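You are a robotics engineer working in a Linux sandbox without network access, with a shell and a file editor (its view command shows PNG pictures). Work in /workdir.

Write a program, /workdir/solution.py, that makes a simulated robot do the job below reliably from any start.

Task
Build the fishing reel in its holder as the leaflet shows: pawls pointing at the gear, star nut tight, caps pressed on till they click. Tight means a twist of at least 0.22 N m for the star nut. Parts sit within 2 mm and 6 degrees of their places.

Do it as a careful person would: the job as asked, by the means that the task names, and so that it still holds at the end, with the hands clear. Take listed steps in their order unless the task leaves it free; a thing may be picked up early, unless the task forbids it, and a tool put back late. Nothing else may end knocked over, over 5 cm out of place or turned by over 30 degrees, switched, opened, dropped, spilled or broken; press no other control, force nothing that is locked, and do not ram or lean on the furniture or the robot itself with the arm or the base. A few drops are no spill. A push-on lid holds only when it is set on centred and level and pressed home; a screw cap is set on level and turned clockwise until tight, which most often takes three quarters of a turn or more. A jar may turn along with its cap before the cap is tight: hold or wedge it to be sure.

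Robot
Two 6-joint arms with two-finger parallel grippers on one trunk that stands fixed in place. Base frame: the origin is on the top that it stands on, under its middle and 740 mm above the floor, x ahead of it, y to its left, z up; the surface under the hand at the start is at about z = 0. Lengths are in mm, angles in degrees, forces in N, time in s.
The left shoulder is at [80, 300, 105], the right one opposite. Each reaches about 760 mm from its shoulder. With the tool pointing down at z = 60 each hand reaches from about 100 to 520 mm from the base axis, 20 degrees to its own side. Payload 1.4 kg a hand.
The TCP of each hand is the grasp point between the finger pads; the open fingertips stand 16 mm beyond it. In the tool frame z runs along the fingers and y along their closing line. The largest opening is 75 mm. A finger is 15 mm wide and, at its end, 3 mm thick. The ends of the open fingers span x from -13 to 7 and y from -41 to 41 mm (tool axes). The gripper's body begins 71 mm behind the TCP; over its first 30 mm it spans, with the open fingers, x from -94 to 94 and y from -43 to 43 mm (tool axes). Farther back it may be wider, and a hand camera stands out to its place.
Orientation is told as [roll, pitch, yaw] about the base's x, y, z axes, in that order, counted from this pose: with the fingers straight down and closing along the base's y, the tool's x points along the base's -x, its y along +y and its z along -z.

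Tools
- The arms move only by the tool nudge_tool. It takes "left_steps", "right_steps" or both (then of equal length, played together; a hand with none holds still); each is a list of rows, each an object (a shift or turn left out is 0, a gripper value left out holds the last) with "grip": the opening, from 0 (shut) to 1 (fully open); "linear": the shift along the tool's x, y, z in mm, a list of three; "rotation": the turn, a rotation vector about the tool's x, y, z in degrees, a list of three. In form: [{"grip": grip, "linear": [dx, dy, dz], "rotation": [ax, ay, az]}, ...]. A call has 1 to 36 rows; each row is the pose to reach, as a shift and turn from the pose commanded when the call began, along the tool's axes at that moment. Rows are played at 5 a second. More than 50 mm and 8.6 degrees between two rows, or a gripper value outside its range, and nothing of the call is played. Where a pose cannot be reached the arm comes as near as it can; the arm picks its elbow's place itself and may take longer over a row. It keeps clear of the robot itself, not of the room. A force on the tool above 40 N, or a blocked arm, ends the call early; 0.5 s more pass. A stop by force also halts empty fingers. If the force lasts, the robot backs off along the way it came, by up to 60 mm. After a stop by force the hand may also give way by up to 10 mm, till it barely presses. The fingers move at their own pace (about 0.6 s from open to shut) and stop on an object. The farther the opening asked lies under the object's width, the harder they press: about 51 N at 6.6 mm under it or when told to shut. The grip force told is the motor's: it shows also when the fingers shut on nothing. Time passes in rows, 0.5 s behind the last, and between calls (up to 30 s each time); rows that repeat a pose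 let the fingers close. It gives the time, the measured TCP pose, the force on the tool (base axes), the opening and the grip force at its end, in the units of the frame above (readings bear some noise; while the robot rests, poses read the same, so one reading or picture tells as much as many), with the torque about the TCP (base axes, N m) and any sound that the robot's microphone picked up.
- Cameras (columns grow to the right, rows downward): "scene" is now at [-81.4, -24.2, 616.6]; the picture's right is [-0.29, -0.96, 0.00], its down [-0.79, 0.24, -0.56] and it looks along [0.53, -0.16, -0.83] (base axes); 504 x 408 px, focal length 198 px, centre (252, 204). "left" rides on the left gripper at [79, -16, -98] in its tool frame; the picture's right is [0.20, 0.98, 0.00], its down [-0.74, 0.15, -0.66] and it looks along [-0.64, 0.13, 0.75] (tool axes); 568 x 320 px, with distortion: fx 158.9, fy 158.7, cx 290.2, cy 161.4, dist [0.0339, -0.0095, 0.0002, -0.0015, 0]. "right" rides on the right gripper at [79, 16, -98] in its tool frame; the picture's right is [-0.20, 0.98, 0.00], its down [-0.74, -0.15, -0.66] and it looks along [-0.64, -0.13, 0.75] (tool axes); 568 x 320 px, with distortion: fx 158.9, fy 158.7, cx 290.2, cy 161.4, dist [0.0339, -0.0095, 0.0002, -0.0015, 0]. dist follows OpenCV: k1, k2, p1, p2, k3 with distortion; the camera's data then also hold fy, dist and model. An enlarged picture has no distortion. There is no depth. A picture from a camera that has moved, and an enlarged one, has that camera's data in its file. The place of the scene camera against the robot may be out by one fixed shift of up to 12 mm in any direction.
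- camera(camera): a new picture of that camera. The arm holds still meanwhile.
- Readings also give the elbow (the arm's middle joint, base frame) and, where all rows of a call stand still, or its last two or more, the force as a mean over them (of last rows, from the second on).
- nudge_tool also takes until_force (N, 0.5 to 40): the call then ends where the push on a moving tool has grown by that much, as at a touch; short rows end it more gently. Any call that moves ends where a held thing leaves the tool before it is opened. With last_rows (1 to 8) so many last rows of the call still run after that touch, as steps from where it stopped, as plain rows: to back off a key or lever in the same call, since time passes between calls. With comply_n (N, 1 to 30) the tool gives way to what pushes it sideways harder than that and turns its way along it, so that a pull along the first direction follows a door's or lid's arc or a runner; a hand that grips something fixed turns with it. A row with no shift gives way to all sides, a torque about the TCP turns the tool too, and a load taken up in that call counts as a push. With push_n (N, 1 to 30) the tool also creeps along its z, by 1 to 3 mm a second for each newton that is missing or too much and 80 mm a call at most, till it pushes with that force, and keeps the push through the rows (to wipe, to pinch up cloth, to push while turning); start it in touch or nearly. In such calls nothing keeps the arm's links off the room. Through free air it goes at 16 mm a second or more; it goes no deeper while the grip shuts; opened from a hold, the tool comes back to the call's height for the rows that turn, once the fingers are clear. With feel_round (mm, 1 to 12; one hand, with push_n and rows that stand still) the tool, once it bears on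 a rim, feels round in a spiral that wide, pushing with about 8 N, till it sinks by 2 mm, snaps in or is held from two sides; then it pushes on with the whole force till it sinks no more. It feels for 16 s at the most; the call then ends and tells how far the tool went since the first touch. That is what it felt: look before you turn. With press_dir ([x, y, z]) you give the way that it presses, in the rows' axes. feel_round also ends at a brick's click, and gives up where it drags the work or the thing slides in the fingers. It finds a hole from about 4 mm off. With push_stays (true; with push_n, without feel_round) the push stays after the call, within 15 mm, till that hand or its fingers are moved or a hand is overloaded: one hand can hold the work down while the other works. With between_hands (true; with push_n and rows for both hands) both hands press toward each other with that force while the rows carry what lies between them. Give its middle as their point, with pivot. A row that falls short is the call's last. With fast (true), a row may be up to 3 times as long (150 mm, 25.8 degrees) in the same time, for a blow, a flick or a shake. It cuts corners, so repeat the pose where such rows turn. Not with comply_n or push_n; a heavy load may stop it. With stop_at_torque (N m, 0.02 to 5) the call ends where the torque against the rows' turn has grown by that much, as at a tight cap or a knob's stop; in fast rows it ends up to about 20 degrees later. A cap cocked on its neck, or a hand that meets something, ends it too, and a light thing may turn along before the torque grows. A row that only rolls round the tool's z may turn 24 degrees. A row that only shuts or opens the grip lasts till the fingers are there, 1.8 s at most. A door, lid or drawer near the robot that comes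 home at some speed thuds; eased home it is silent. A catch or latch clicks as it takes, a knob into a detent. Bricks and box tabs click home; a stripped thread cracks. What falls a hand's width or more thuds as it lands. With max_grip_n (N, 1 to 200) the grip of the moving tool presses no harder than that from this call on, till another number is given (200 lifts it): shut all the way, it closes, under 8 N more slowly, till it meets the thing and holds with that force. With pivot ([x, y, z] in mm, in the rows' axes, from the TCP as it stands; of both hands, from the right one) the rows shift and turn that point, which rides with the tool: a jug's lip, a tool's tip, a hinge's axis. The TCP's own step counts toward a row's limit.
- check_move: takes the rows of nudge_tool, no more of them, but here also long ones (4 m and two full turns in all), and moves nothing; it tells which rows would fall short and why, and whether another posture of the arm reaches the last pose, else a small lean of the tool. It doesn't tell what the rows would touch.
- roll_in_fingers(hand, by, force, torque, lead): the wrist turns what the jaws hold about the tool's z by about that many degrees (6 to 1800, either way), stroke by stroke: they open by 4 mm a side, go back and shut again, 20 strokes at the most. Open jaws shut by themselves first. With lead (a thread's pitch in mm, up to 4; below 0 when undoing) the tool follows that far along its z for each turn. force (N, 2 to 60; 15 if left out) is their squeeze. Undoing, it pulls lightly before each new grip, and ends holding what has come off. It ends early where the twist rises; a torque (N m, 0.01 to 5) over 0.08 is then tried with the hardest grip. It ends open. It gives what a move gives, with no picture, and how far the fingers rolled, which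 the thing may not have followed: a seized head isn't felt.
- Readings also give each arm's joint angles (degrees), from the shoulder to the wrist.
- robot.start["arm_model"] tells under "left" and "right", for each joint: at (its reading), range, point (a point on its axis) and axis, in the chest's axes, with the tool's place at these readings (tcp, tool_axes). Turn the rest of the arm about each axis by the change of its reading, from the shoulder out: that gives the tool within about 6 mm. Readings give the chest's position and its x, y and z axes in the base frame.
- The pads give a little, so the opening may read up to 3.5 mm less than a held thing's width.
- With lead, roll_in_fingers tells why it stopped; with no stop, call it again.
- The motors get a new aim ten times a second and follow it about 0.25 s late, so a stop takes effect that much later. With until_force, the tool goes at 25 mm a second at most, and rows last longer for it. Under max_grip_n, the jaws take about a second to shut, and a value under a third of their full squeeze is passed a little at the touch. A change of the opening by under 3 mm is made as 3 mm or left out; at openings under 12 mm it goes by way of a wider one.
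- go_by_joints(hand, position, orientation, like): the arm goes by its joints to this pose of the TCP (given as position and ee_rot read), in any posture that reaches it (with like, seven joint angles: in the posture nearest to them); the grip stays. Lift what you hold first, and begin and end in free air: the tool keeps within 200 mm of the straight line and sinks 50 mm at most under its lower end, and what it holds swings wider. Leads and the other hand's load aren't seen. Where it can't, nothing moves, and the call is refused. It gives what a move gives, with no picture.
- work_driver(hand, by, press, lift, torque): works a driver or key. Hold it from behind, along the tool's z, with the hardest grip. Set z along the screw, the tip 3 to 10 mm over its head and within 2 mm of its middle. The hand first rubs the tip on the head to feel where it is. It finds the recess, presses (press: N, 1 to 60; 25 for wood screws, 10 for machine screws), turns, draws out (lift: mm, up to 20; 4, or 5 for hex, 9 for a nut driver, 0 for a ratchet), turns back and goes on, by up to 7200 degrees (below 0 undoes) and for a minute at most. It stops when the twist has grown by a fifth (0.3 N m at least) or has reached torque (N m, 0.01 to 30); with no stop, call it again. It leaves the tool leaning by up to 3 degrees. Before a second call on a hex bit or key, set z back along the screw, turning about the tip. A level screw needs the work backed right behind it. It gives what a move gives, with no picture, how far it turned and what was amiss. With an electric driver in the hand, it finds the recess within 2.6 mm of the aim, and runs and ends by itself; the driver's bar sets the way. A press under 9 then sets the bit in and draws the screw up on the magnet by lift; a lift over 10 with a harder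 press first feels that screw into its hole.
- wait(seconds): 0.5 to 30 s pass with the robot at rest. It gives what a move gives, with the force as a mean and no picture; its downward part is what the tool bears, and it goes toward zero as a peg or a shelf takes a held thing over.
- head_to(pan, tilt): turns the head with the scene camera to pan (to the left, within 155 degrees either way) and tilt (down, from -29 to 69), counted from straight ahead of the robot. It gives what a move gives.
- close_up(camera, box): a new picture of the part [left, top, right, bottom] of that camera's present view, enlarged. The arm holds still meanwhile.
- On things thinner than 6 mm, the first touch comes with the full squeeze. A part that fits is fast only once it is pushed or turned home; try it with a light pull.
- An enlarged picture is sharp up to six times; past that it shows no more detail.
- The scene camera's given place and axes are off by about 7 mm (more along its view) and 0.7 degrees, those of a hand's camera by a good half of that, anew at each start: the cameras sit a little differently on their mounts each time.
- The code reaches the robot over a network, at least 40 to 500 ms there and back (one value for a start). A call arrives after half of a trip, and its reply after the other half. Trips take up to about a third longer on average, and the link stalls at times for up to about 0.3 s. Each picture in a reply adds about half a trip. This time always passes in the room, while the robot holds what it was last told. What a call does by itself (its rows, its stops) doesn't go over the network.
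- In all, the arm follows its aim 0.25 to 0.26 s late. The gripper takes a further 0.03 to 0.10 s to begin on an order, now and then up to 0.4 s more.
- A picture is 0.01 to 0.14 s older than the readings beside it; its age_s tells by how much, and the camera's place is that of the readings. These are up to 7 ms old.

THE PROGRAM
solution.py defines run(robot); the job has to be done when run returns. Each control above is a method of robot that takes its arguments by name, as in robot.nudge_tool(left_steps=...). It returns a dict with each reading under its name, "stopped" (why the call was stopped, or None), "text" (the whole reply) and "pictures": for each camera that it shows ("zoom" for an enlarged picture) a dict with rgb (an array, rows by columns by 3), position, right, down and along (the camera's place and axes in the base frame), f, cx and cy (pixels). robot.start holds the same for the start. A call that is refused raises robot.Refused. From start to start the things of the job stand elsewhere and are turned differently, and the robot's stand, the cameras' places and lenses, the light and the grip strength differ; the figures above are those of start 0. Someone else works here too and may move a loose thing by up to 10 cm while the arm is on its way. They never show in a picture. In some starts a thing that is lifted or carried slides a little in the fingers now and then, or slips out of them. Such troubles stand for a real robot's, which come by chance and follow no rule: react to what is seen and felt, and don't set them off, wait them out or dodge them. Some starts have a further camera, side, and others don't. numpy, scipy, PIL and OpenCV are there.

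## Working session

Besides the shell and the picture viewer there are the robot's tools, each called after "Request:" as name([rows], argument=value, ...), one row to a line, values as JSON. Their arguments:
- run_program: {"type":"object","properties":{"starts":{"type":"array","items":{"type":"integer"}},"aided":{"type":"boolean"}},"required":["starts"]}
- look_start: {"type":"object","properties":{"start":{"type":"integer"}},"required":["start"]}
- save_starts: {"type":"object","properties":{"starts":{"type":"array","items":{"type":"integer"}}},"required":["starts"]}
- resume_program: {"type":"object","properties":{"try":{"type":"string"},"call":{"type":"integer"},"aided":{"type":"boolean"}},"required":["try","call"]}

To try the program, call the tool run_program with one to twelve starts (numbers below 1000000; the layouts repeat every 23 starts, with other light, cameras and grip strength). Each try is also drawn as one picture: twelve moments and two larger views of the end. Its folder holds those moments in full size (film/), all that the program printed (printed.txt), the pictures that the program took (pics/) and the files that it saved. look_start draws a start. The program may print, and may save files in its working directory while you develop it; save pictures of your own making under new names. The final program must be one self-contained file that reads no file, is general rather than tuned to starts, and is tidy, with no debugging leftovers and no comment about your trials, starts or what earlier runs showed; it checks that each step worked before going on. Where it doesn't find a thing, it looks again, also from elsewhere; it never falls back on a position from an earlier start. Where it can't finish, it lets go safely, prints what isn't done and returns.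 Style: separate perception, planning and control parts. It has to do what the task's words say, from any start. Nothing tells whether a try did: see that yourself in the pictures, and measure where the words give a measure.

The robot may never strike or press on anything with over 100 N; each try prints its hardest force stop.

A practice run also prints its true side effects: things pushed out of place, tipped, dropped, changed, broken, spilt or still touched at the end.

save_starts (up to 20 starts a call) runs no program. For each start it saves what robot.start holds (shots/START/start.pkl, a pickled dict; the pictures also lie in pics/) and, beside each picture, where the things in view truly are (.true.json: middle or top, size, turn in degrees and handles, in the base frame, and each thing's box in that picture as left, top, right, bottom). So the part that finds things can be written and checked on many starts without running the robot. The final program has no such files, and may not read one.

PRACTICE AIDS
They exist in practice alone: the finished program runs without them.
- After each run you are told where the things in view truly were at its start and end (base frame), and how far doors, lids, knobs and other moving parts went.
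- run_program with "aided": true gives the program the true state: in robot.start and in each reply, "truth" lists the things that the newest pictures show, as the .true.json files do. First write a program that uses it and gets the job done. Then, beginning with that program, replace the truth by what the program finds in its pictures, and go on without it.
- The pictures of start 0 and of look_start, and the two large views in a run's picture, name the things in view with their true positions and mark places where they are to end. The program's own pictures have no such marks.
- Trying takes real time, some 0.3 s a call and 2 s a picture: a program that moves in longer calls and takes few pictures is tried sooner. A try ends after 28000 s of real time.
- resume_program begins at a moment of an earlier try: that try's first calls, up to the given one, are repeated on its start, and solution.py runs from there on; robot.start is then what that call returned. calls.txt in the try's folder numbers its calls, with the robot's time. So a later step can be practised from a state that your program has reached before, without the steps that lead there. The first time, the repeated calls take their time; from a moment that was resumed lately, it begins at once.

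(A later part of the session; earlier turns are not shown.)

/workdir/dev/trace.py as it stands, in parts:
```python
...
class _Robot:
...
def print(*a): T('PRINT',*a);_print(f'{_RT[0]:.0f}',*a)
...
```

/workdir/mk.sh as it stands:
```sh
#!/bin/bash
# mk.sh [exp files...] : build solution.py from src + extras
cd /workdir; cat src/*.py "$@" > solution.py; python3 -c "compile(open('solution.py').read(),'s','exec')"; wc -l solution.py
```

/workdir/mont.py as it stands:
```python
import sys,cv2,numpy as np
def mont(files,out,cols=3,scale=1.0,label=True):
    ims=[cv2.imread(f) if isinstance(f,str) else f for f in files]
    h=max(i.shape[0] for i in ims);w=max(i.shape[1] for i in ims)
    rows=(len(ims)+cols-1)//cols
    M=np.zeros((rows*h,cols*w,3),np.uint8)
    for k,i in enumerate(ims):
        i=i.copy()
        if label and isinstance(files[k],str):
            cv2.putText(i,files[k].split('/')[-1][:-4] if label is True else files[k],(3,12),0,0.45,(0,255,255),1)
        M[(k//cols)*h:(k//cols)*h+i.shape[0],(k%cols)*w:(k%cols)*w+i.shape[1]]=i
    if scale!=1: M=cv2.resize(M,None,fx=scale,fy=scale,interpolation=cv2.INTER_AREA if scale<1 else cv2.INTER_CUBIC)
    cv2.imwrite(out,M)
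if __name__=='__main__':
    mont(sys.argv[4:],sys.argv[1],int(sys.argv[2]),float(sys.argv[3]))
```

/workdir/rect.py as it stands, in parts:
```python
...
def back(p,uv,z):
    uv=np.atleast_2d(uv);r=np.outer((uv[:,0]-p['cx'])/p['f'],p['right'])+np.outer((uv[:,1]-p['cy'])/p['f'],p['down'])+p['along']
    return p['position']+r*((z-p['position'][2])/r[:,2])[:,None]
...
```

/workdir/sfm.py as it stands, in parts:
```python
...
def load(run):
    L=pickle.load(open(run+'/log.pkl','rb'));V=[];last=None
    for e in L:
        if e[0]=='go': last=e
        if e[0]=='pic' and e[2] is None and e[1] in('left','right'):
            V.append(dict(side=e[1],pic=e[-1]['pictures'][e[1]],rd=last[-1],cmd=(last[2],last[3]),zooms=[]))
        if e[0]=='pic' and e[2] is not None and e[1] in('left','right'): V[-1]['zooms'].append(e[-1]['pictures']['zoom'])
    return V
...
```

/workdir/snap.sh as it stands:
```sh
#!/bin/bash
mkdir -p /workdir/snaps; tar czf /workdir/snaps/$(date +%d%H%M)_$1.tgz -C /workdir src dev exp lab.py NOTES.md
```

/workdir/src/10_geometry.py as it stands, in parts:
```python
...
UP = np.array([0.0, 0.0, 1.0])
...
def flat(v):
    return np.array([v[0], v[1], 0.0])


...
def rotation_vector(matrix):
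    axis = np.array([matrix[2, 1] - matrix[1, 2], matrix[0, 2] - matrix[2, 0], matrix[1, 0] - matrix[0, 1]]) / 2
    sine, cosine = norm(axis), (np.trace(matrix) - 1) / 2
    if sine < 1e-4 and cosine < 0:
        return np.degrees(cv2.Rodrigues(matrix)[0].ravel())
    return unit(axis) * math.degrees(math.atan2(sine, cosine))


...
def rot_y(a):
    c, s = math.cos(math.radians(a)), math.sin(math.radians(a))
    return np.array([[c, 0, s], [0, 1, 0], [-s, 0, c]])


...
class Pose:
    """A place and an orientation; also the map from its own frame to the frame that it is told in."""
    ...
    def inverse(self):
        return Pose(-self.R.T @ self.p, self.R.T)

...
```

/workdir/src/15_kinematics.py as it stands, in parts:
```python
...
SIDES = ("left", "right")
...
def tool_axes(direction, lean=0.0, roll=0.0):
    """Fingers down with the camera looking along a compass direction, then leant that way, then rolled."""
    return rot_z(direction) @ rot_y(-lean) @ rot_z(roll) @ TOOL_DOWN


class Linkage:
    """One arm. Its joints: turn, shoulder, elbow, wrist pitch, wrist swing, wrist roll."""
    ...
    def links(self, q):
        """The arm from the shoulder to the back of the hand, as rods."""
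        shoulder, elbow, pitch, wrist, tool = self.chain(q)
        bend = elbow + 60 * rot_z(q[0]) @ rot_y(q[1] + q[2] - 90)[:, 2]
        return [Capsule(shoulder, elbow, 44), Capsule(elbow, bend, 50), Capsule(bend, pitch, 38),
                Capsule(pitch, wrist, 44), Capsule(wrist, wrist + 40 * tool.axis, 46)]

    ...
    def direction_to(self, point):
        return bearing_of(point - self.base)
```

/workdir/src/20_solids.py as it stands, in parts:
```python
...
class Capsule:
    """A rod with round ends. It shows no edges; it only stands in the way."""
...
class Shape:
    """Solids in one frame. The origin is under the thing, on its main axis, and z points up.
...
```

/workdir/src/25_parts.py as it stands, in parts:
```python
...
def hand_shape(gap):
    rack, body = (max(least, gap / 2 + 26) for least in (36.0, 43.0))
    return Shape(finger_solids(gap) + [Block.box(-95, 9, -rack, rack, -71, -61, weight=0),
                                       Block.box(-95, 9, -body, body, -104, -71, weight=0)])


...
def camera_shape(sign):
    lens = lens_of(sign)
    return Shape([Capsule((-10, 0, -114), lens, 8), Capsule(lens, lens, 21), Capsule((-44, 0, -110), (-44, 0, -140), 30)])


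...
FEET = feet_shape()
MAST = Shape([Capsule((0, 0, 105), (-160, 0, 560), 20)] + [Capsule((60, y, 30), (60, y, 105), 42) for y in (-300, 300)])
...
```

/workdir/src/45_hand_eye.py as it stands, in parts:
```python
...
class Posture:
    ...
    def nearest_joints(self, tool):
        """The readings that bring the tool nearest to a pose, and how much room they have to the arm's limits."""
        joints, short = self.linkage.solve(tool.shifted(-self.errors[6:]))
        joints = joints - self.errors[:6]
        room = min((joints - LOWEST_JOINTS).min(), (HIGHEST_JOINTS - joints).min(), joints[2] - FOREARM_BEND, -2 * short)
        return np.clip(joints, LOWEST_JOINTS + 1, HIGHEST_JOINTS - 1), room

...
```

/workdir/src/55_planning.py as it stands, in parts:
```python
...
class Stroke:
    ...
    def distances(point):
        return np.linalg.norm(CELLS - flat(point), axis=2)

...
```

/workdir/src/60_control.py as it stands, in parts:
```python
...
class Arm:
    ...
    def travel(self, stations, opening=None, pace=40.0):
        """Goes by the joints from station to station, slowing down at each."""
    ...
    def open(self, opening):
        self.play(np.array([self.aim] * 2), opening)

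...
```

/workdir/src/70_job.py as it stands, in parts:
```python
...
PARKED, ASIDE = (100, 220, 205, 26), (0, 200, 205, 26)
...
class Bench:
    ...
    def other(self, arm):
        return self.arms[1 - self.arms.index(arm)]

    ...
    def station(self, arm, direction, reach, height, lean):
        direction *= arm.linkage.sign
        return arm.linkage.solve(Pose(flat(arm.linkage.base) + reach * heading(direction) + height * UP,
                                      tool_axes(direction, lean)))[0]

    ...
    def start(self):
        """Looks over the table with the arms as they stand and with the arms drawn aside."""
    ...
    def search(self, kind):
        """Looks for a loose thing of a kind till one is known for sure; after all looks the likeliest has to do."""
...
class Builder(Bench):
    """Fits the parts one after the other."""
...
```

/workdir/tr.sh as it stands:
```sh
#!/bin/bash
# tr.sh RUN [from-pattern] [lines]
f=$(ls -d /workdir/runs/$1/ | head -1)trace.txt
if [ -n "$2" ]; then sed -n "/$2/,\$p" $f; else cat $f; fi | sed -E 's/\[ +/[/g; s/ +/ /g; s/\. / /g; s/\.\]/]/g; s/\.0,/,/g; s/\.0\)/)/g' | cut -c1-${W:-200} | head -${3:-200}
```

View /workdir/v/a.png

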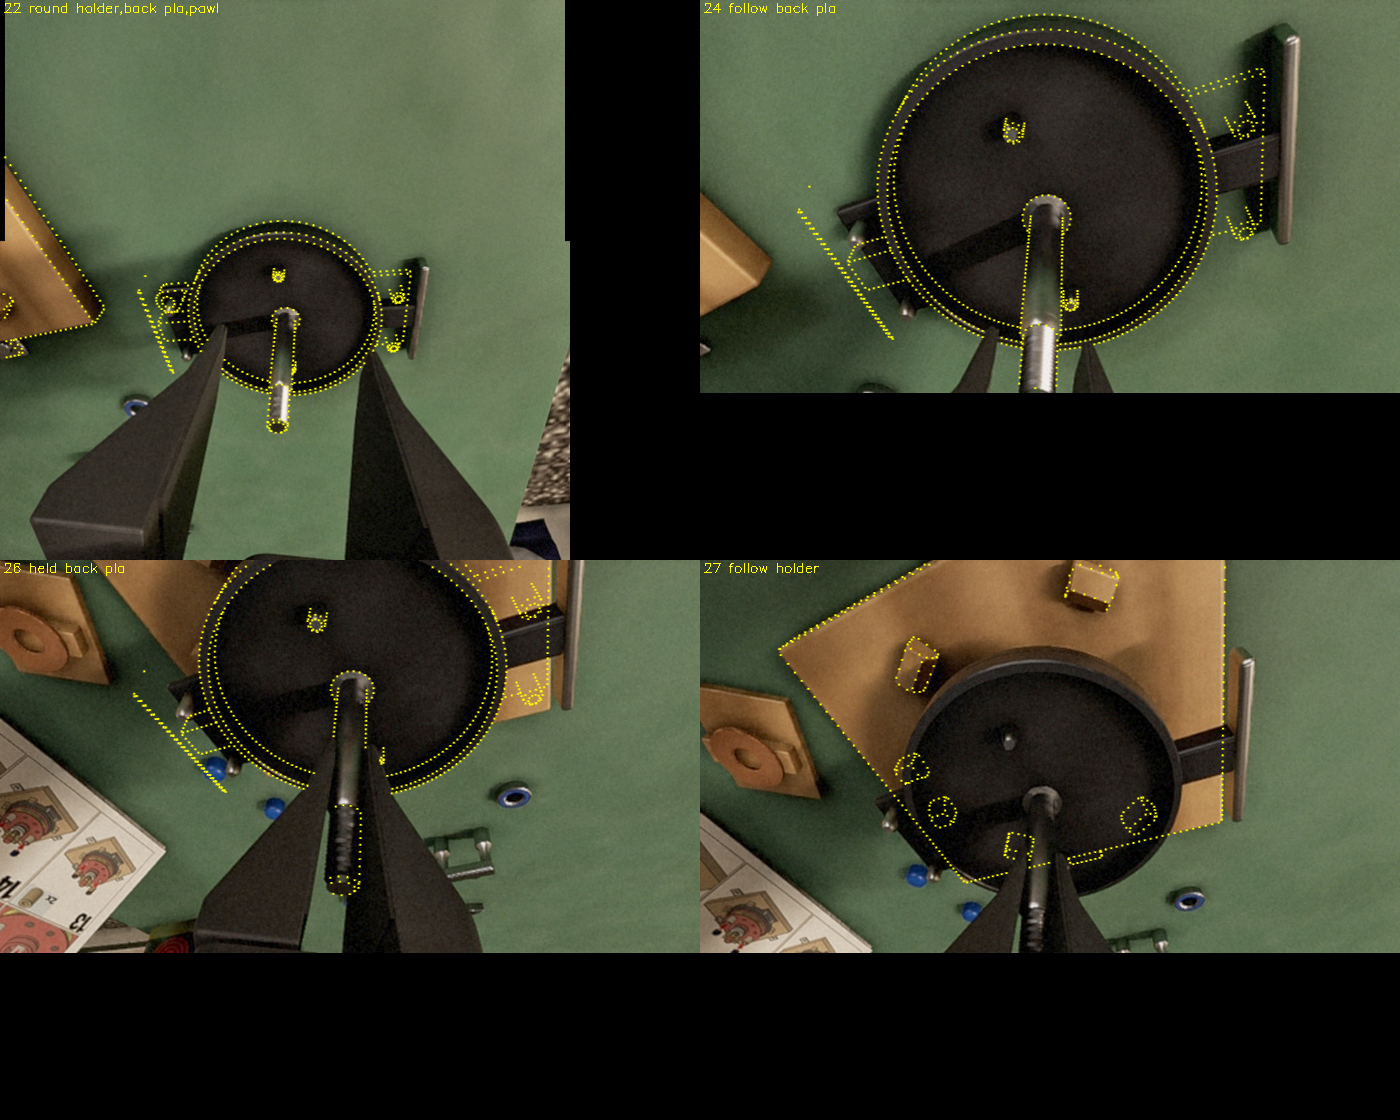

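```bash
cd /workdir && grep -n "FIT 10" runs/027_start6/trace.txt; W=190 ./tr.sh 027_start6 "FIT 10" 400 | grep -v "slide\|TRUTH" | head -70
```

```text
819: 984.2 ==== FIT 10 star nut call 635 cpu 145
 984.2 ==== FIT 10 star nut call 635 cpu 145
 984.2 plan star nut ('right', np.float64(2.1), 17)
 984.2 travel right [[164, -106, 138], [231, -140, 80]]
 990.9 follow #272 star nut ok 0.54 206 tool [0.3 0.3 1.1] [0 -0 0] thing [0.4 -1.6] -0.20
 990.9 round #273 ['star nut 0.65 [257.3 -118 ]'] err [0.6 -0.1 -0.4 -0.2 -2.7 -1.2 -3.4 4.4 -1.4]
 990.9 plan star nut ('right', np.float64(2.1), 17)
 990.9 PICK right star nut [257.3 -118 0 ] r 268 way -33 lean 17 spare 6.00
 990.9 travel right [[253, -118, 38]]
 994.8 follow #274 star nut ok 0.56 449 tool [-0.6 -1 1.2] [-0.2 0.1 0 ] thing [0.8 1.4] 0.30
 997.2 follow #275 star nut ok 0.56 460 tool [-0.3 -0.2 0.7] [-0.1 0 0 ] thing [0 -0] 0.10
1001.1 felt 2.37
1004.0 closed 42.60 51.20
1005.7 held #276 star nut 0.53 gap 42.60 d [1.4 -0.2 0.3] [-0 0.9 -0.6] wide 0.57
1005.7 travel right [[164, -106, 150], [283, 114, 150]]
1012.4 held #277 star nut 0.53 gap 42.60 d [-0.2 -0 0.1] [0.3 0.3 0.7] wide 0.58
1012.4 follow #278 holder ok 0.73 286 tool [-1 0.1 -0.4] [-0 0.1 0 ] thing [0 -0] -0.00
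1012.4 follow #279 back plate ok 0.59 467 tool [0.3 -0 -0.1] [0 0 0] thing [-1.3 0.4] -0.20
1012.4 follow #280 back plate ok 0.52 220 tool [0 0.1 0.2] [-0 0 -0] thing [-0.2 -0.7] 0.10
1015.2 held #281 star nut 0.56 gap 42.60 d [-0 0 0.1] [0.1 0.1 0 ] wide 0.60
1015.2 follow #282 holder ok 0.71 300 tool [0 -0.6 -0.6] [-0.2 0 -0 ] thing [-0 0.1] 0.00
1015.2 follow #283 back plate ok 0.60 447 tool [-0 -0.1 -0.2] [0 -0 0] thing [-0 0.9] -0.10
1015.2 follow #284 back plate ok 0.47 134 tool [-0.1 0 0 ] [0 -0 -0] thing [-0.1 -0.4] 0.20
1018.1 held #285 star nut 0.56 gap 42.60 d [-0.1 -0 0.1] [0.1 0 0.1] wide 0.59
1018.1 follow #286 holder ok 0.71 302 tool [-0.2 0 -0.1] [0 0 0] thing [0.1 -0 ] -0.10
1018.1 follow #287 back plate ok 0.61 446 tool [-0 -0 -0.1] [0 -0 0] thing [0.2 0.3] -0.20
1018.1 follow #288 back plate ok 0.48 136 tool [-0.1 -0 0.1] [0 -0 -0] thing [0 -0.2] 0.30
1036.3 swing -40 z 103.49 xy [-0.2 -0.5] ft 0.05 gap 42.60
1043.2 follow #289 holder ok 0.69 230 tool [1.1 -1.1 0.2] [0 -0.1 -0 ] thing [-0 0] 0.10
1043.2 follow #290 back plate ok 0.52 231 tool [0.1 -0.1 -0.3] [0.1 -0 0 ] thing [-0.3 0.2] 0.20
1043.2 follow #291 back plate ok 0.63 111 tool [-0.1 -0.1 0 ] [0.1 -0.1 -0 ] thing [0.2 0.2] 0.10
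1043.2 MEASURE #292 star nut 0.68 335 [0.6 -0.1 9 ] 11.10 0.60 rival 0.22
1043.2 travel right [[301, 144, 128], [298, 144, 132], [298, 144, 122]]
1053.1 follow #293 holder ok 0.77 225 tool [-0.4 0.2 0.1] [0.1 0 0 ] thing [0 -0] -0.10
1053.1 follow #294 back plate ok 0.55 300 tool [0.1 0 -0.2] [0 -0 0] thing [-0.3 -0.2] -0.30
1053.1 follow #295 back plate ok 0.59 143 tool [-0 -0.1 -0 ] [0 -0 0] thing [0.1 0.3] -0.10
1053.1 MEASURE #296 star nut 0.67 321 [0.5 -0.1 9.2] -0.20 0.60 rival 0.19
1053.1 travel right [[298, 144, 122]]
1061.4 follow #297 holder ok 0.78 228 tool [-0.1 -0.1 0.1] [-0 -0 0] thing [0 0] -0.00
1061.4 follow #298 back plate ok 0.55 325 tool [0 0 -0.1] [0 -0 -0] thing [-0.2 -0.3] 0.10
1061.4 follow #299 back plate ok 0.59 142 tool [-0 -0 -0] [0 -0 0] thing [0.1 0.1] 0.00
1061.4 MEASURE #300 star nut 0.67 317 [0.5 -0.2 9.3] 0.00 0.50 rival 0.19
1061.4 PRINT once more: the star nut can't be gripped
1061.4 travel right [[298, 144, 122]]
1070.2 follow #301 holder ok 0.79 224 tool [-1.2 1 0.8] [0.2 0.1 0 ] thing [0.1 -0.1] -0.20
1070.2 follow #302 back plate ok 0.55 316 tool [-0 0 -0.1] [0 -0 0] thing [0.2 -0.3] -0.20
1070.2 follow #303 back plate ok 0.60 135 tool [-0.1 -0 0 ] [0 -0.1 -0 ] thing [0.2 0.1] 0.10
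1070.2 MEASURE #304 star nut 0.67 317 [0.6 -0.3 9.1] -0.20 0.40 rival 0.20
1070.2 travel right [[298, 144, 127], [298, 144, 132], [299, 144, 121]]
1080.5 follow #305 holder ok 0.79 225 tool [-0.2 -0.4 -0.2] [-0.1 0 -0 ] thing [0 0] 0.00
1080.5 follow #306 back plate ok 0.54 316 tool [0.1 0 -0.2] [0 -0 0] thing [-0.3 -0.1] -0.10
1080.5 follow #307 back plate ok 0.58 144 tool [-0 -0 -0] [0 -0 0] thing [0.2 0.2] -0.20
1080.5 MEASURE #308 star nut 0.66 319 [0.4 -0.1 9.2] 0.00 0.40 rival 0.20
1080.5 travel right [[299, 144, 99], [298, 144, 121]]
1089.7 follow #309 holder ok 0.78 231 tool [-0.2 0.2 0.2] [-0 0 0] thing [0 -0] -0.10
1089.7 follow #310 back plate ok 0.54 335 tool [0 0 -0.1] [0 -0 -0] thing [-0.1 -0.2] 0.20
1089.7 follow #311 back plate ok 0.52 134 tool [-0 -0 -0] [0 -0 0] thing [0.2 0.1] -0.10
1089.7 MEASURE #312 star nut 0.66 314 [0.4 -0.1 9.3] 0.00 0.40 rival 0.19
1089.7 PRINT once more: the star nut can't be gripped
1089.7 travel right [[298, 144, 121]]
1098.5 follow #313 holder ok 0.79 229 tool [-0.1 -0 0.2] [-0 -0 -0] thing [0 -0] 0.00
1098.5 follow #314 back plate ok 0.56 339 tool [0 0 -0.1] [0 -0 -0] thing [-0.1 -0.1] 0.10
1098.5 follow #315 back plate ok 0.53 142 tool [-0 -0 -0] [0 -0 0] thing [0.2 0 ] -0.00
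1098.5 MEASURE #316 star nut 0.66 317 [0.5 -0.2 9.2] -0.10 0.40 rival 0.19
1098.5 travel right [[298, 144, 121]]
1107.1 follow #317 holder ok 0.78 225 tool [-0.3 -0 0.2] [-0 0 -0] thing [0 -0] 0.10
1107.1 follow #318 back plate ok 0.54 320 tool [0 0 -0.1] [0 -0 -0] thing [-0.1 -0.1] 0.10
1107.1 follow #319 back plate ok 0.54 138 tool [-0 -0 -0] [0 -0 0] thing [0.2 0.1] 0.00
1107.1 MEASURE #320 star nut 0.67 315 [0.5 -0.2 9.2] 0.10 0.40 rival 0.19
1107.1 travel right [[298, 144, 126], [298, 143, 132], [298, 144, 121]]
1116.8 follow #321 holder ok 0.77 236 tool [0 -0.1 -0.2] [-0.1 0 -0 ] thing [-0 0] -0.00
```

```bash
cd /workdir && cat t60.py | head -40; echo ----; cat t51.py | head -40; ls v/*.pkl; ls runs | tr '\n' ' ' | cut -c1-1500
```

```text
from lab import *
import lab
lo=lab.locate;F=[]
def L(world,shape,poses,reach,*a):
    f=lo(world,shape,poses,reach,*a);F.append(f);print('   reach',round(reach,1),'score',round(f.score,2),f.pose.p-a[2].p,rotation_vector(f.pose.R@a[2].R.T));return f
lab.locate=L
for run,ns in (('026_start7',(18,21,24,27)),('026_start4',(11,12))):
  for n in ns:
    b=load_state(run,0);a=b.arms[0]
    e,v=dbg(run,n);tool=Pose(*e['tool']);a.posture.read=e['read'];a.posture.gap=e['gap']
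    pl=[t for t in e['things'] if t[0]=='back plate'][0];t=b.scene.one(PLATE);t.pose=Pose(pl[1],pl[2]);t.unsure=2
    t0=time.time();r=a.eye.follow(v,t,[],0.4,play=3.0,astray=True)
    print(n,bool(r),a.posture.errors,time.time()-t0)
----
from lab import *
b=load_state('025_start28',8);arm=b.arms[1]
t=b.scene.loose(PRESSURE_PLATE)[0]
for kind in (PRESSURE_PLATE,GEAR,SLEEVE,SPINDLE_CAP,HANDLE,GUARD,PLATE):
  o=[]
  for r in (650,665,680,700,720,735,750,760,770,780):
    t.kind=kind;t.merits={kind:1};t.pose=Pose(flat(arm.linkage.base)+r*heading(-35),rot_z(-35));t0=time.time();room=b.room(arm)
    g=next((g for _,g in grasps_of(room,t,LONG_LEANS) if crowding(room,t,g)<math.inf),None)
    s=None if g else plan_stroke(b.room(arm,[t]),t)
    o.append(f'{r}:'+(f'g{g.lean}' if g else f'd{angle_between(s.tool.axis,-UP):.0f}/{norm(flat(s.tool((0,0,16)))):.0f}/{room.posture.nearest_joints(s.poses(t)[0])[0][5]:.0f}' if s else '-'))
  print(kind.name,*o,round(time.time()-t0,1))
v/err.pkl
v/fd.pkl
v/fits.pkl
v/fits2.pkl
v/fits3.pkl
v/fits4.pkl
v/trueposes.pkl
003_start1 004_start0 005_start0 006_start0 007_start19 008_start22 008_start45 009_start0 009_start20 010_start0 011_start0 012_start0 012_start13 012_start15 012_start2 012_start3 012_start4 012_start5 012_start9 013_start10 013_start14 013_start15 013_start18 013_start24 013_start28 013_start3 013_start34 013_start4 013_start7 014_start3 015_start3 016_start3 017_start24 017_start28 017_start3 018_start24 018_start3 019_start24 020_start24 020_start28 020_start3 021_start24 022_start24 023_start24 024_start19 024_start24 024_start28 024_start3 024_start6 024_start8 025_start24 025_start28 025_start3 025_start8 026_start0 026_start10 026_start11 026_start12 026_start14 026_start15 026_start16 026_start18 026_start20 026_start4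 026_start7 026_start9 027_start0 027_start1 027_start12 027_start13 027_start15 027_start17 027_start2 027_start4 027_start5 027_start6 027_start7 027_start9 
```

```bash
cd /workdir && cat src/20_solids.py
```

```text
# ======================================================================================================
# Solids: what the things look like
# ======================================================================================================

FAR = 1e9
QUARTER_TURN = rot_z(90).T


def shares(n):
    return (np.arange(n) + 0.5)[:, None] / n


def round_directions(n, over=360.0, start=0.0):
    angles = np.radians(start + over * shares(n))
    return np.hstack([np.cos(angles), np.sin(angles), 0 * angles])


def span_in_slab(start, step, low, high):
    """Along rays, the stretch over which one coordinate lies between two values."""
    step = np.where(np.abs(step) < 1e-9, 1e-9, step)
    a, b = (low - start) / step, (high - start) / step
    return np.minimum(a, b), np.maximum(a, b)


def span_in_circle(start, step, radius):
    """Along rays, the stretch that lies within an upright cylinder about the origin."""
    a = np.maximum((step ** 2).sum(1), 1e-12)
    b = (start * step).sum(1)
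    root = b * b - a * ((start ** 2).sum(1) - radius ** 2)
    half = np.sqrt(np.maximum(root, 0))
    return np.where(root > 0, (-b - half) / a, FAR), np.where(root > 0, (-b + half) / a, FAR)


class Lathe:
    """A turned solid. Its wall and its bore are lists of (radius, z) from below.

    The rings (radius, z, weight) are the circles on it that show as edges; the top's rim may be rounded.
    """

    def __init__(self, wall, bore=(), rings=(), at=(0, 0), rounded=0.0, weight=1.0):
        self.wall, self.bore = ([(*a, *b) for a, b in zip(line, line[1:]) if b[1] > a[1]] for line in (wall, bore))
        self.rings, self.rounded, self.weight = rings, rounded, weight
        self.at = np.array([at[0], at[1], 0.0])
        if rounded:
            r0, z0, r1, z1 = self.wall.pop()
            self.wall += [(r0, z0, r1, z1 - rounded), (r1, z1 - rounded, r1 - 0.6 * rounded, z1)]

    def edges(self, eye, spacing, counts):
        eye, found = eye - self.at, []
        for radius, z, weight in self.rings:
            out = round_directions(counts.of(2 * math.pi * radius / spacing, 10))
            found.append((radius * out + z * UP, out @ QUARTER_TURN, weight))
        far, toward = max(math.hypot(eye[0], eye[1]), 1e-6), bearing_of(eye)
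        for r0, z0, r1, z1 in self.wall[:-1] if self.rounded else self.wall:
            cosine = (r0 + (r1 - r0) / (z1 - z0) * (eye[2] - z0)) / far
            n = counts.of((z1 - z0) / spacing, 0)
            if counts.of(abs(cosine) < 1, 0) and n:
                for sign in (-1, 1):
                    out = heading(toward + sign * math.degrees(math.acos(np.clip(cosine, -1, 1))))
                    low, high = r0 * out + z0 * UP, r1 * out + z1 * UP
                    found.append((low + shares(n) * (high - low), np.tile(unit(high - low), (n, 1)), 1.0))
        if self.rounded:
            radius, z = self.wall[-1][:2]
            out = round_directions(counts.of(math.pi * radius / spacing, 6), 180, toward + 90)
            core = (radius - self.rounded) * out + z * UP
            across, up = ((eye - core) * out).sum(1), eye[2] - z
            slope = np.arctan2(up, across) - np.arccos(self.rounded / np.hypot(up, across))
            normals = np.cos(slope)[:, None] * out + np.sin(slope)[:, None] * UP
            points = core + self.rounded * normals
            found.append((points, unit(np.cross(normals, eye - points)), 1.0))
        return [(points + self.at, tangents, weight * self.weight) for points, tangents, weight in found]

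    def hides(self, points, rays):
        points, inside = points - self.at, 0.0
        for sections, sign in ((self.wall, 1), (self.bore, -1)):
            for r0, z0, r1, z1 in sections:
                a, b = span_in_slab(points[:, 2], rays[:, 2], z0, z1)
                c, d = span_in_circle(points[:, :2], rays[:, :2], min(r0, r1) - 0.03 if sign > 0 else max(r0, r1) + 0.03)
                inside += sign * np.maximum(np.minimum(b, d) - np.maximum(np.maximum(a, c), 0), 0)
        return inside > 0.1 + np.zeros(len(points))

    def pieces(self):
        """Convex pieces, each as its corner points."""
        out = round_directions(24)
        return [np.concatenate([r0 * out + z0 * UP, r1 * out + z1 * UP]) + self.at for r0, z0, r1, z1 in self.wall]

    def distances(self, points):
        radii, z = np.hypot(*(points - self.at)[:, :2].T), points[:, 2]
        return np.min([np.maximum(radii - max(r0, r1), np.maximum(z0 - z, z - z1)) for r0, z0, r1, z1 in self.wall]
                      or [FAR + z], 0)

    def cloud(self, spacing):
        """Points on the surface."""
        if not self.wall:
            return []
        path = np.reshape(self.wall, (-1, 2)).tolist() + np.reshape(self.bore, (-1, 2)).tolist()[::-1]
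        path = np.array(path + [(0.01, path[-1][1])] * bool(path[-1][1]))
        profile = np.concatenate([np.linspace(a, b, 1 + math.ceil(norm(b - a) / spacing))[1:] for a, b in zip(path, path[1:])])
        return [r * round_directions(max(6, math.ceil(7 * r / spacing))) + z * UP + self.at for r, z in profile]


class Block:
    """A convex solid between two polygons with the same number of corners."""

    def __init__(self, bottom, top, weight=1.0, show="top sides bottom"):
        self.bottom, self.top = np.array(bottom, float), np.array(top, float)
        self.weight = weight
        ahead = np.roll(np.arange(len(self.top)), -1)
        lines = {"top": zip(self.top, self.top[ahead]), "sides": zip(self.bottom, self.top),
                 "bottom": zip(self.bottom, self.bottom[ahead])}
        self.lines = [line for name in show.split() for line in lines[name]]
        normals = np.cross(self.bottom[ahead] - self.bottom + self.top[ahead] - self.top, self.top - self.bottom)
        anchors = np.concatenate([self.bottom, [self.bottom[0], self.top[0]]])
        caps = [np.cross(face, face[ahead]).sum(0) for face in (self.bottom, self.top)]
        normals = unit(np.concatenate([normals, caps]))
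        middle = (self.bottom.mean(0) + self.top.mean(0)) / 2
        self.normals = normals * np.sign(((anchors - middle) * normals).sum(1))[:, None]
        self.limits = (anchors * self.normals).sum(1) - 0.03

    @staticmethod
    def prism(polygon, z0, z1, **options):
        return Block([(x, y, z0) for x, y in polygon], [(x, y, z1) for x, y in polygon], **options)

    @staticmethod
    def box(x0, x1, y0, y1, z0, z1, **options):
        return Block.prism([(x0, y0), (x1, y0), (x1, y1), (x0, y1)], z0, z1, **options)

    def edges(self, eye, spacing, counts):
        return line_samples(self.lines, spacing, counts, self.weight)

    def hides(self, points, rays):
        slope = rays @ self.normals.T
        slope = np.where(np.abs(slope) < 1e-9, 1e-9, slope)
        reach = (self.limits - points @ self.normals.T) / slope
        enter = np.maximum(np.where(slope < 0, reach, -FAR).max(1), 0)
        return np.where(slope > 0, reach, FAR).min(1) - enter > 0.1

    def pieces(self):
        return [np.concatenate([self.bottom, self.top])]

    def distances(self, points):
        return (points @ self.normals.T - self.limits).max(1)

    def cloud(self, spacing):
        middle, found = np.tile(self.top.mean(0), (len(self.top), 1)), []
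        for start, end in ((self.bottom, self.top), (self.top, middle)):
            for ring in np.linspace(start, end, 1 + math.ceil(np.abs(end - start).max() / spacing))[1:]:
                found += [np.linspace(a, b, 1 + math.ceil(norm(b - a) / spacing))[1:] for a, b in zip(ring, np.roll(ring, 1, 0))]
        return found


class Bar(Block):
    """A box with rounded edges. What shows of it is its outline and the border of its flat top."""

    def __init__(self, x0, x1, y0, y1, z0, z1, rounded, weight=1.0):
        self.core, solid = (Block.box(x0 + d, x1 - d, y0 + d, y1 - d, z0 + d, z1 - d) for d in (rounded, 0.43 * rounded))
        super().__init__(solid.bottom, solid.top, weight)
        self.rounded = rounded

    def edges(self, eye, spacing, counts):
        outline, corners = [], self.core.pieces()[0]
        for (a, b), sign in itertools.product(self.core.lines, (-1, 1)):
            out = sign * unit(np.cross(b - a, eye - a))
            out = unit(out + self.rounded / norm(eye - a) * unit(eye - a))
            if counts.of(((corners - a) @ out).max() < 1e-6, 0):
                outline.append((a + self.rounded * out, b + self.rounded * out))
        border = [(a + self.rounded * UP, b + self.rounded * UP) for a, b in self.core.lines[:4]]
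        return (line_samples(outline, spacing, counts, self.weight)
                + line_samples(border, spacing, counts, 0.4 * self.weight))


class Capsule:
    """A rod with round ends. It shows no edges; it only stands in the way."""

    weight = 0.0

    def __init__(self, a, b, radius):
        self.a, self.b, self.radius = np.array(a, float), np.array(b, float), radius

    def hides(self, points, rays):
        offsets = self.a + shares(8) * (self.b - self.a) - points[:, None]
        along = np.maximum((offsets * rays[:, None]).sum(2), 0)
        return ((offsets ** 2).sum(2) - along ** 2).min(1) < self.radius ** 2

    def distances(self, points):
        share = np.clip((points - self.a) @ (self.b - self.a) / max(norm(self.b - self.a) ** 2, 1e-9), 0, 1)
        return np.linalg.norm(points - self.a - share[:, None] * (self.b - self.a), axis=1) - self.radius

    def pieces(self):
        ball = self.radius * unit([v for v in itertools.product((-1, 0, 1), repeat=3) if any(v)])
        return [np.concatenate([self.a + ball, self.b + ball])]

    def cloud(self, spacing):
        ball = self.radius * unit([v for v in itertools.product((-1, 0, 1), repeat=3) if any(v)])
        return [middle + ball for middle in np.linspace(self.a, self.b, 2 + int(norm(self.b - self.a) / 25))]


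class Lines:
    """Edges that belong to no solid of their own."""

    def __init__(self, path, closed=False, weight=1.0):
        path = np.array(path, float)
        self.lines = list(zip(path, np.roll(path, -1, 0)))[:None if closed else -1]
        self.weight = weight

    def edges(self, eye, spacing, counts):
        return line_samples(self.lines, spacing, counts, self.weight)

    def hides(self, points, rays):
        return np.zeros(len(points), bool)

    def pieces(self):
        return []

    def distances(self, points):
        return np.full(len(points), FAR)

    def cloud(self, spacing):
        return []


def line_samples(lines, spacing, counts, weight):
    found = []
    for a, b in lines:
        n = counts.of(norm(b - a) / spacing, 1)
        found.append((a + shares(n) * (b - a), np.tile(unit(b - a), (n, 1)), weight * min(norm(b - a) / spacing, 1)))
    return found


class Counts:
    def of(self, wanted, least):
        return max(int(round(float(wanted))), least)


class Shape:
    """Solids in one frame. The origin is under the thing, on its main axis, and z points up.

    The marks of a nearly round shape are those of its solids that tell how it is turned.
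    """

    def __init__(self, solids, marks=None):
        self.solids, self.marks = list(solids), marks
        self.pieces = [piece for solid in self.solids for piece in solid.pieces()]
        corners = np.concatenate(self.pieces) if self.pieces else self.edges(UP, 5)[0]
        self.corners = corners
        self.radius = float(np.hypot(corners[:, 0], corners[:, 1]).max())
        self.height = float(corners[:, 2].max())

    def cloud(self):
        spacing = np.clip(self.radius / 20, 2.0, 12.0)
        return np.concatenate([points for solid in self.solids for points in solid.cloud(spacing)])

    def distances(self, points):
        """How far points are from the shape, at the least."""
        return np.min([solid.distances(points) for solid in self.solids], 0)

    def edges(self, eye, spacing, counts=Counts()):
        """Points on the edges, the edges' directions there, and how much each point counts."""
        found = [edge for solid in self.solids if solid.weight for edge in solid.edges(eye, spacing, counts)]
        return (np.concatenate([e[0] for e in found]), np.concatenate([e[1] for e in found]),
                np.concatenate([np.full(len(e[0]), e[2]) for e in found]))

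    def hides(self, points, eye):
        rays = unit(eye - points)
        hidden = np.zeros(len(points), bool)
        for solid in self.solids:
            hidden |= solid.hides(points, rays)
        return hidden
```

```bash
cd /workdir && ./snap.sh ctx9a && cat > exp/probe.py <<'EOF'
def run(robot):
    b=Builder(_Robot(robot));rng=np.random.default_rng(int(abs(robot.start['left_position'][0])*10));L=[]
    for arm in b.arms:
        lifted = Pose(flat(arm.tool.p) + max(arm.tool.p[2], 180) * UP, rot_y(-20) @ arm.tool.R)
        arm.travel([arm.posture.nearest_joints(lifted)[0], b.station(arm, *ASIDE),b.station(arm,*PARKED)])
    for arm in b.arms:
        s=arm.linkage.sign
        for st in ((-35,300,200,26),(-100,150,150,5)):
            try: arm.travel([b.station(arm,*st)])
            except Trouble as e: print(e)
            n=0
            while n<220:
                p=np.array([rng.uniform(-250,260),s*rng.uniform(-420,420),rng.uniform(20,220) if rng.random()<.5 else rng.uniform(16,50)])
                tool=Pose(p,tool_axes(arm.linkage.direction_to(p)+rng.uniform(-110,110),rng.uniform(-8,45)))
                q,room=arm.posture.nearest_joints(tool)
                if room<3: continue
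                n+=1
                qs=np.linspace(arm.aim,q,31)[1:];back=arm.linkage.tool(arm.aim).inverse()
                rows=[{"linear":x.p.tolist(),"rotation":rotation_vector(x.R).tolist()} for x in [back@arm.linkage.tool(a) for a in qs]]
                try: r=robot.check_move(**{arm.side+'_steps':rows});x=r['text']
                except robot.Refused as e: x='REFUSED '+str(e)
                L.append((arm.side,arm.aim.copy(),qs,b.other(arm).posture.read.copy(),arm.gap,x))
            pickle.dump(L,open('probe.pkl','wb'))
        arm.travel([b.station(arm,-35,300,200,26),b.station(arm,*PARKED)])
        b.arms[1].open(20.)
    print(L[0][-1][:600])
EOF
./mk.sh dev/trace.py exp/probe.py && python3 -c "import solution"
```

```text
2897 solution.py
```

Request:
run_program(starts=[1], aided=true)

```text
start 1: the program ran to its end; ended at 114 s after 892 calls; force stops 0; side effects: none; picture: runs/028_start1/film.png
truly, at the start (base frame, mm): reel back plate middle [142.0, -58.0, 49.0], turned -1.0 degrees; check pawl middle [152.0, 119.0, 5.0], turned 76.0 degrees; check pawl middle [417.0, -47.0, 5.0], turned 173.0 degrees; ratchet gear middle [297.0, 140.0, 5.0], turned 104.0 degrees; ball bearing middle [359.0, 70.0, 4.0], turned 59.0 degrees; line spool middle [160.0, -623.0, 29.0], turned -78.0 degrees; ball bearing middle [393.0, -137.0, 4.0], turned -74.0 degrees; cork washer middle [449.0, -244.0, 17.0], turned -52.0 degrees; pressure plate middle [453.0, -369.0, 4.0], turned 41.0 degrees; spacer sleeve middle [366.0, -270.0, 6.0], turned 124.0 degrees; reel handle middle [422.0, -609.0, 13.0], turned 94.0 degrees; reel handle middle [354.0, -446.0, 13.0], turned 14.0 degrees; line guard middle [432.0, 88.0, 21.0], turned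 -158.0 degrees; spindle cap middle [373.0, -528.0, 7.0], turned 153.0 degrees; handle cap middle [348.0, 0.0, 7.0], turned -53.0 degrees; handle cap middle [308.0, 52.0, 7.0], turned -42.0 degrees
truly, at the end (base frame, mm): reel back plate middle [142.0, -58.0, 49.0], turned -1.0 degrees; check pawl middle [152.0, 119.0, 5.0], turned 76.0 degrees; check pawl middle [417.0, -47.0, 5.0], turned 173.0 degrees; ratchet gear middle [297.0, 140.0, 5.0], turned 104.0 degrees; ball bearing middle [359.0, 70.0, 4.0], turned 59.0 degrees; line spool middle [160.0, -623.0, 29.0], turned -78.0 degrees; cork washer middle [449.0, -244.0, 17.0], turned -52.0 degrees; pressure plate middle [453.0, -369.0, 4.0], turned 41.0 degrees; spacer sleeve middle [366.0, -270.0, 6.0], turned 124.0 degrees; line guard middle [432.0, 88.0, 21.0], turned -158.0 degrees; handle cap middle [348.0, 0.0, 7.0], turned -53.0 degrees; handle cap middle [308.0, 52.0, 7.0], turned -42.0 degrees
114 left hand would fall short: row 17, 18, 19, 20, 21, 22, 23, 24, 25, 26, 27, 28, 29, 30 (row 17: the arm would meet the other arm; short by 10.0 mm and 2.0 degrees; no clear posture reaches the last pose from here)
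```

```bash
cd /workdir && cat > t70.py <<'EOF'
from lab import *
import re,collections
L=pickle.load(open('runs/028_start1/probe.pkl','rb'))
print(collections.Counter(re.sub(r'[\d.,]+ ?','',l[-1])[:150] for l in L).most_common(12))
K={s:Linkage(s) for s in SIDES}
def parts(k,q,gap):
    t=k.tool(q);r=k.links(q)
    return {'foot':(Shape([Capsule(flat(k.base)+30*UP,k.base,42)]),Pose()),'upper':(Shape(r[:1]),Pose()),'fore':(Shape(r[1:3]),Pose()),'wrist':(Shape(r[3:]),Pose()),'hand':(hand_shape(round(gap)),t),'cam':(camera_shape(k.sign),t)}
def dist(a,b):
    return min(a[0].distances((a[1].inverse()@b[1])(b[0].cloud)).min(),b[0].distances((b[1].inverse()@a[1])(a[0].cloud)).min())
body={'mast':(Shape(MAST.solids[:1]),Pose()),'mfoot':(Shape(FEET.solids[:1]),Pose())}
out=[]
for side,a,qs,oq,gap,x in L:
    m=re.search(r'\(row (\d+): ([^;]*);',x)
    if not m or 'meet' not in m[2]: continue
    i=int(m[1])-1;o=parts(K['right' if side=='left' else 'left'],oq,75)
    r=[]
    for q in (qs[i-1] if i else a,qs[i]):
        me=parts(K[side],q,gap);tg=o if 'other' in m[2] else body if 'body' in m[2] else {'own'+n:me[n] for n in('foot','upper')}
        D={(n,k):dist(me[n],tg[k]) for n in me for k in tg if n!='foot' and not(k[:3]=='own' and n in('upper','fore'))};k=min(D,key=D.get);r.append((k,D[k]))
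    out.append((m[2][19:],r[1][0],r[0][1],r[1][1],K[side].tool(qs[i]).p,side))
G=collections.defaultdict(list)
for o in out: G[o[0],o[1]].append(o)
for k,v in sorted(G.items()): print(k,len(v),'fail d',np.percentile([o[3] for o in v],[0,25,50,75,90,100]).round(),'ok d',np.percentile([o[2] for o in v],[0,50]).round())
pickle.dump(out,open('v/probe.pkl','wb'))
EOF
time python3 t70.py
```

```text
[('every row is in reach', 342), ("right hand would fall short: row (row : the arm would meet the robot's body; short by mm and degrees; no clear posture reaches the last pose from here", 162), ("left hand would fall short: row (row : the arm would meet the robot's body; short by mm and degrees; no clear posture reaches the last pose from here;", 98), ("left hand would fall short: row (row : the arm would meet the robot's body; short by mm and degrees; no clear posture reaches the last pose from here)", 76), ("left hand would fall short: row (row : the arm would meet the robot's body; short by mm and degrees; another posture of the arm reaches the last pose)", 74), ("right hand would fall short: row (row : the arm would meet the robot's body; short by mm and degrees; another posture of the arm reaches the last pose", 67), ('left hand would fall short: row (row : the arm would meet the other arm; short by mm and degrees; no clear posture reaches the last pose from here; it', 15), ('right hand would fall short: row (row : the arm would meet the other arm; short by mm and degrees; no clear posture reaches the last pose from here; i', 11), ('right hand would fall short: row (row : the arm would meet the other arm; short by mm and degrees; no clear posture reaches the last pose from here)', 11), ('right hand would fall short: row (row : the arm would meet the other arm; short by mm and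 degrees; another posture of the arm reaches the last pose)', 10), ('left hand would fall short: row (row : the arm would meet the other arm; short by mm and degrees; no clear posture reaches the last pose from here)', 4), ('left hand would fall short: row (row : joint at its end (is at the shoulder); short by mm and degrees; another posture of the arm reaches the last pos', 4)]
('the other arm', ('hand', 'fore')) 1 fail d [-6. -6. -6. -6. -6. -6.] ok d [0. 0.]
('the other arm', ('hand', 'upper')) 41 fail d [-1. 10. 12. 17. 28. 46.] ok d [ 6. 15.]
('the other arm', ('wrist', 'fore')) 10 fail d [ 5.  9. 29. 31. 37. 50.] ok d [17. 39.]
('the other arm', ('wrist', 'upper')) 2 fail d [3. 4. 6. 7. 8. 9.] ok d [13. 15.]
("the robot's body", ('cam', 'mast')) 44 fail d [-19. -16. -13.  -9.  -7.  -2.] ok d [-12.  -2.]
("the robot's body", ('cam', 'mfoot')) 18 fail d [-16. -10.  52. 174. 183. 198.] ok d [-13.  56.]
("the robot's body", ('fore', 'mast')) 45 fail d [-27.  -7. 123. 153. 176. 187.] ok d [-10. 133.]
("the robot's body", ('hand', 'mast')) 292 fail d [-20. -11.  -7.   5.  20. 208.] ok d [-11.   1.]
("the robot's body", ('hand', 'mfoot')) 58 fail d [-16.  -6.  29.  98. 117. 188.] ok d [-4. 32.]
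("the robot's body", ('upper', 'mfoot')) 18 fail d [ 88. 179. 193. 205. 212. 213.] ok d [ 94. 193.]
("the robot's body", ('wrist', 'mast')) 2 fail d [-16. -13. -10.  -7.  -5.  -4.] ok d [-14.  -9.]
real	0m11.962s
user	0m11.633s
sys	0m0.484s
```

```bash
cd /workdir && python3 - <<'EOF'
import re
s=open('t70.py').read()
s=s.replace("tg=o if 'other' in m[2] else body if 'body' in m[2] else {'own'+n:me[n] for n in('foot','upper')}","tg=o if 'other' in m[2] else {**body,'ownfoot':me['foot'],'ownupper':me['upper'],'ofoot':o['foot']}")
s+='''
for k,v in sorted(G.items()):
    for o in sorted(v,key=lambda o:-o[3])[:3]:
        if o[3]>22: print(k,round(o[3]),o[4].round(),o[5])
'''
open('t70.py','w').write(s)
EOF
python3 t70.py | tail -n +2
```

```text
('the other arm', ('hand', 'fore')) 1 fail d [-6. -6. -6. -6. -6. -6.] ok d [0. 0.]
('the other arm', ('hand', 'upper')) 41 fail d [-1. 10. 12. 17. 28. 46.] ok d [ 6. 15.]
('the other arm', ('wrist', 'fore')) 10 fail d [ 5.  9. 29. 31. 37. 50.] ok d [17. 39.]
('the other arm', ('wrist', 'upper')) 2 fail d [3. 4. 6. 7. 8. 9.] ok d [13. 15.]
("the robot's body", ('cam', 'mast')) 44 fail d [-19. -16. -13.  -9.  -7.  -2.] ok d [-12.  -2.]
("the robot's body", ('cam', 'mfoot')) 8 fail d [-16. -12. -11.  -6.   7.  23.] ok d [-13.  -4.]
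("the robot's body", ('cam', 'ownupper')) 73 fail d [-22. -13.  -8.  -4.  11.  35.] ok d [-18.  -4.]
("the robot's body", ('fore', 'mast')) 13 fail d [-27. -21. -16. -12.  -8.  -4.] ok d [-10.  -1.]
("the robot's body", ('hand', 'mast')) 255 fail d [-20. -12.  -8.  -4.   6.  16.] ok d [-11.   0.]
("the robot's body", ('hand', 'mfoot')) 29 fail d [-16.  -9.  -6.  -4.  -2.  30.] ok d [-4.  0.]
("the robot's body", ('hand', 'ofoot')) 3 fail d [-1.  1.  3. 12. 17. 21.] ok d [14. 14.]
("the robot's body", ('hand', 'ownupper')) 50 fail d [-9. -2.  0.  9. 17. 40.] ok d [-0.  5.]
("the robot's body", ('wrist', 'mast')) 2 fail d [-16. -13. -10.  -7.  -5.  -4.] ok d [-14.  -9.]
('the other arm', ('hand', 'upper')) 46 [ 29.  96. 125.] right
('the other arm', ('hand', 'upper')) 39 [ 35. 109.  96.] right
('the other arm', ('hand', 'upper')) 37 [140. 128. 116.] right
('the other arm', ('wrist', 'fore')) 50 [134.  85. 143.] right
('the other arm', ('wrist', 'fore')) 35 [  38. -107.   92.] left
('the other arm', ('wrist', 'fore')) 32 [ 101. -121.  110.] left
("the robot's body", ('cam', 'mfoot')) 23 [ 53. 173.  38.] right
("the robot's body", ('cam', 'ownupper')) 35 [164.  99.  39.] left
("the robot's body", ('cam', 'ownupper')) 28 [ 118. -400.  110.] right
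("the robot's body", ('cam', 'ownupper')) 28 [150. 472.  73.] left
("the robot's body", ('hand', 'mfoot')) 30 [   8. -112.   84.] right
("the robot's body", ('hand', 'ownupper')) 40 [ 206. -295.   65.] right
("the robot's body", ('hand', 'ownupper')) 31 [ 69. 165.  53.] left
("the robot's body", ('hand', 'ownupper')) 24 [159. 379.  89.] left
```

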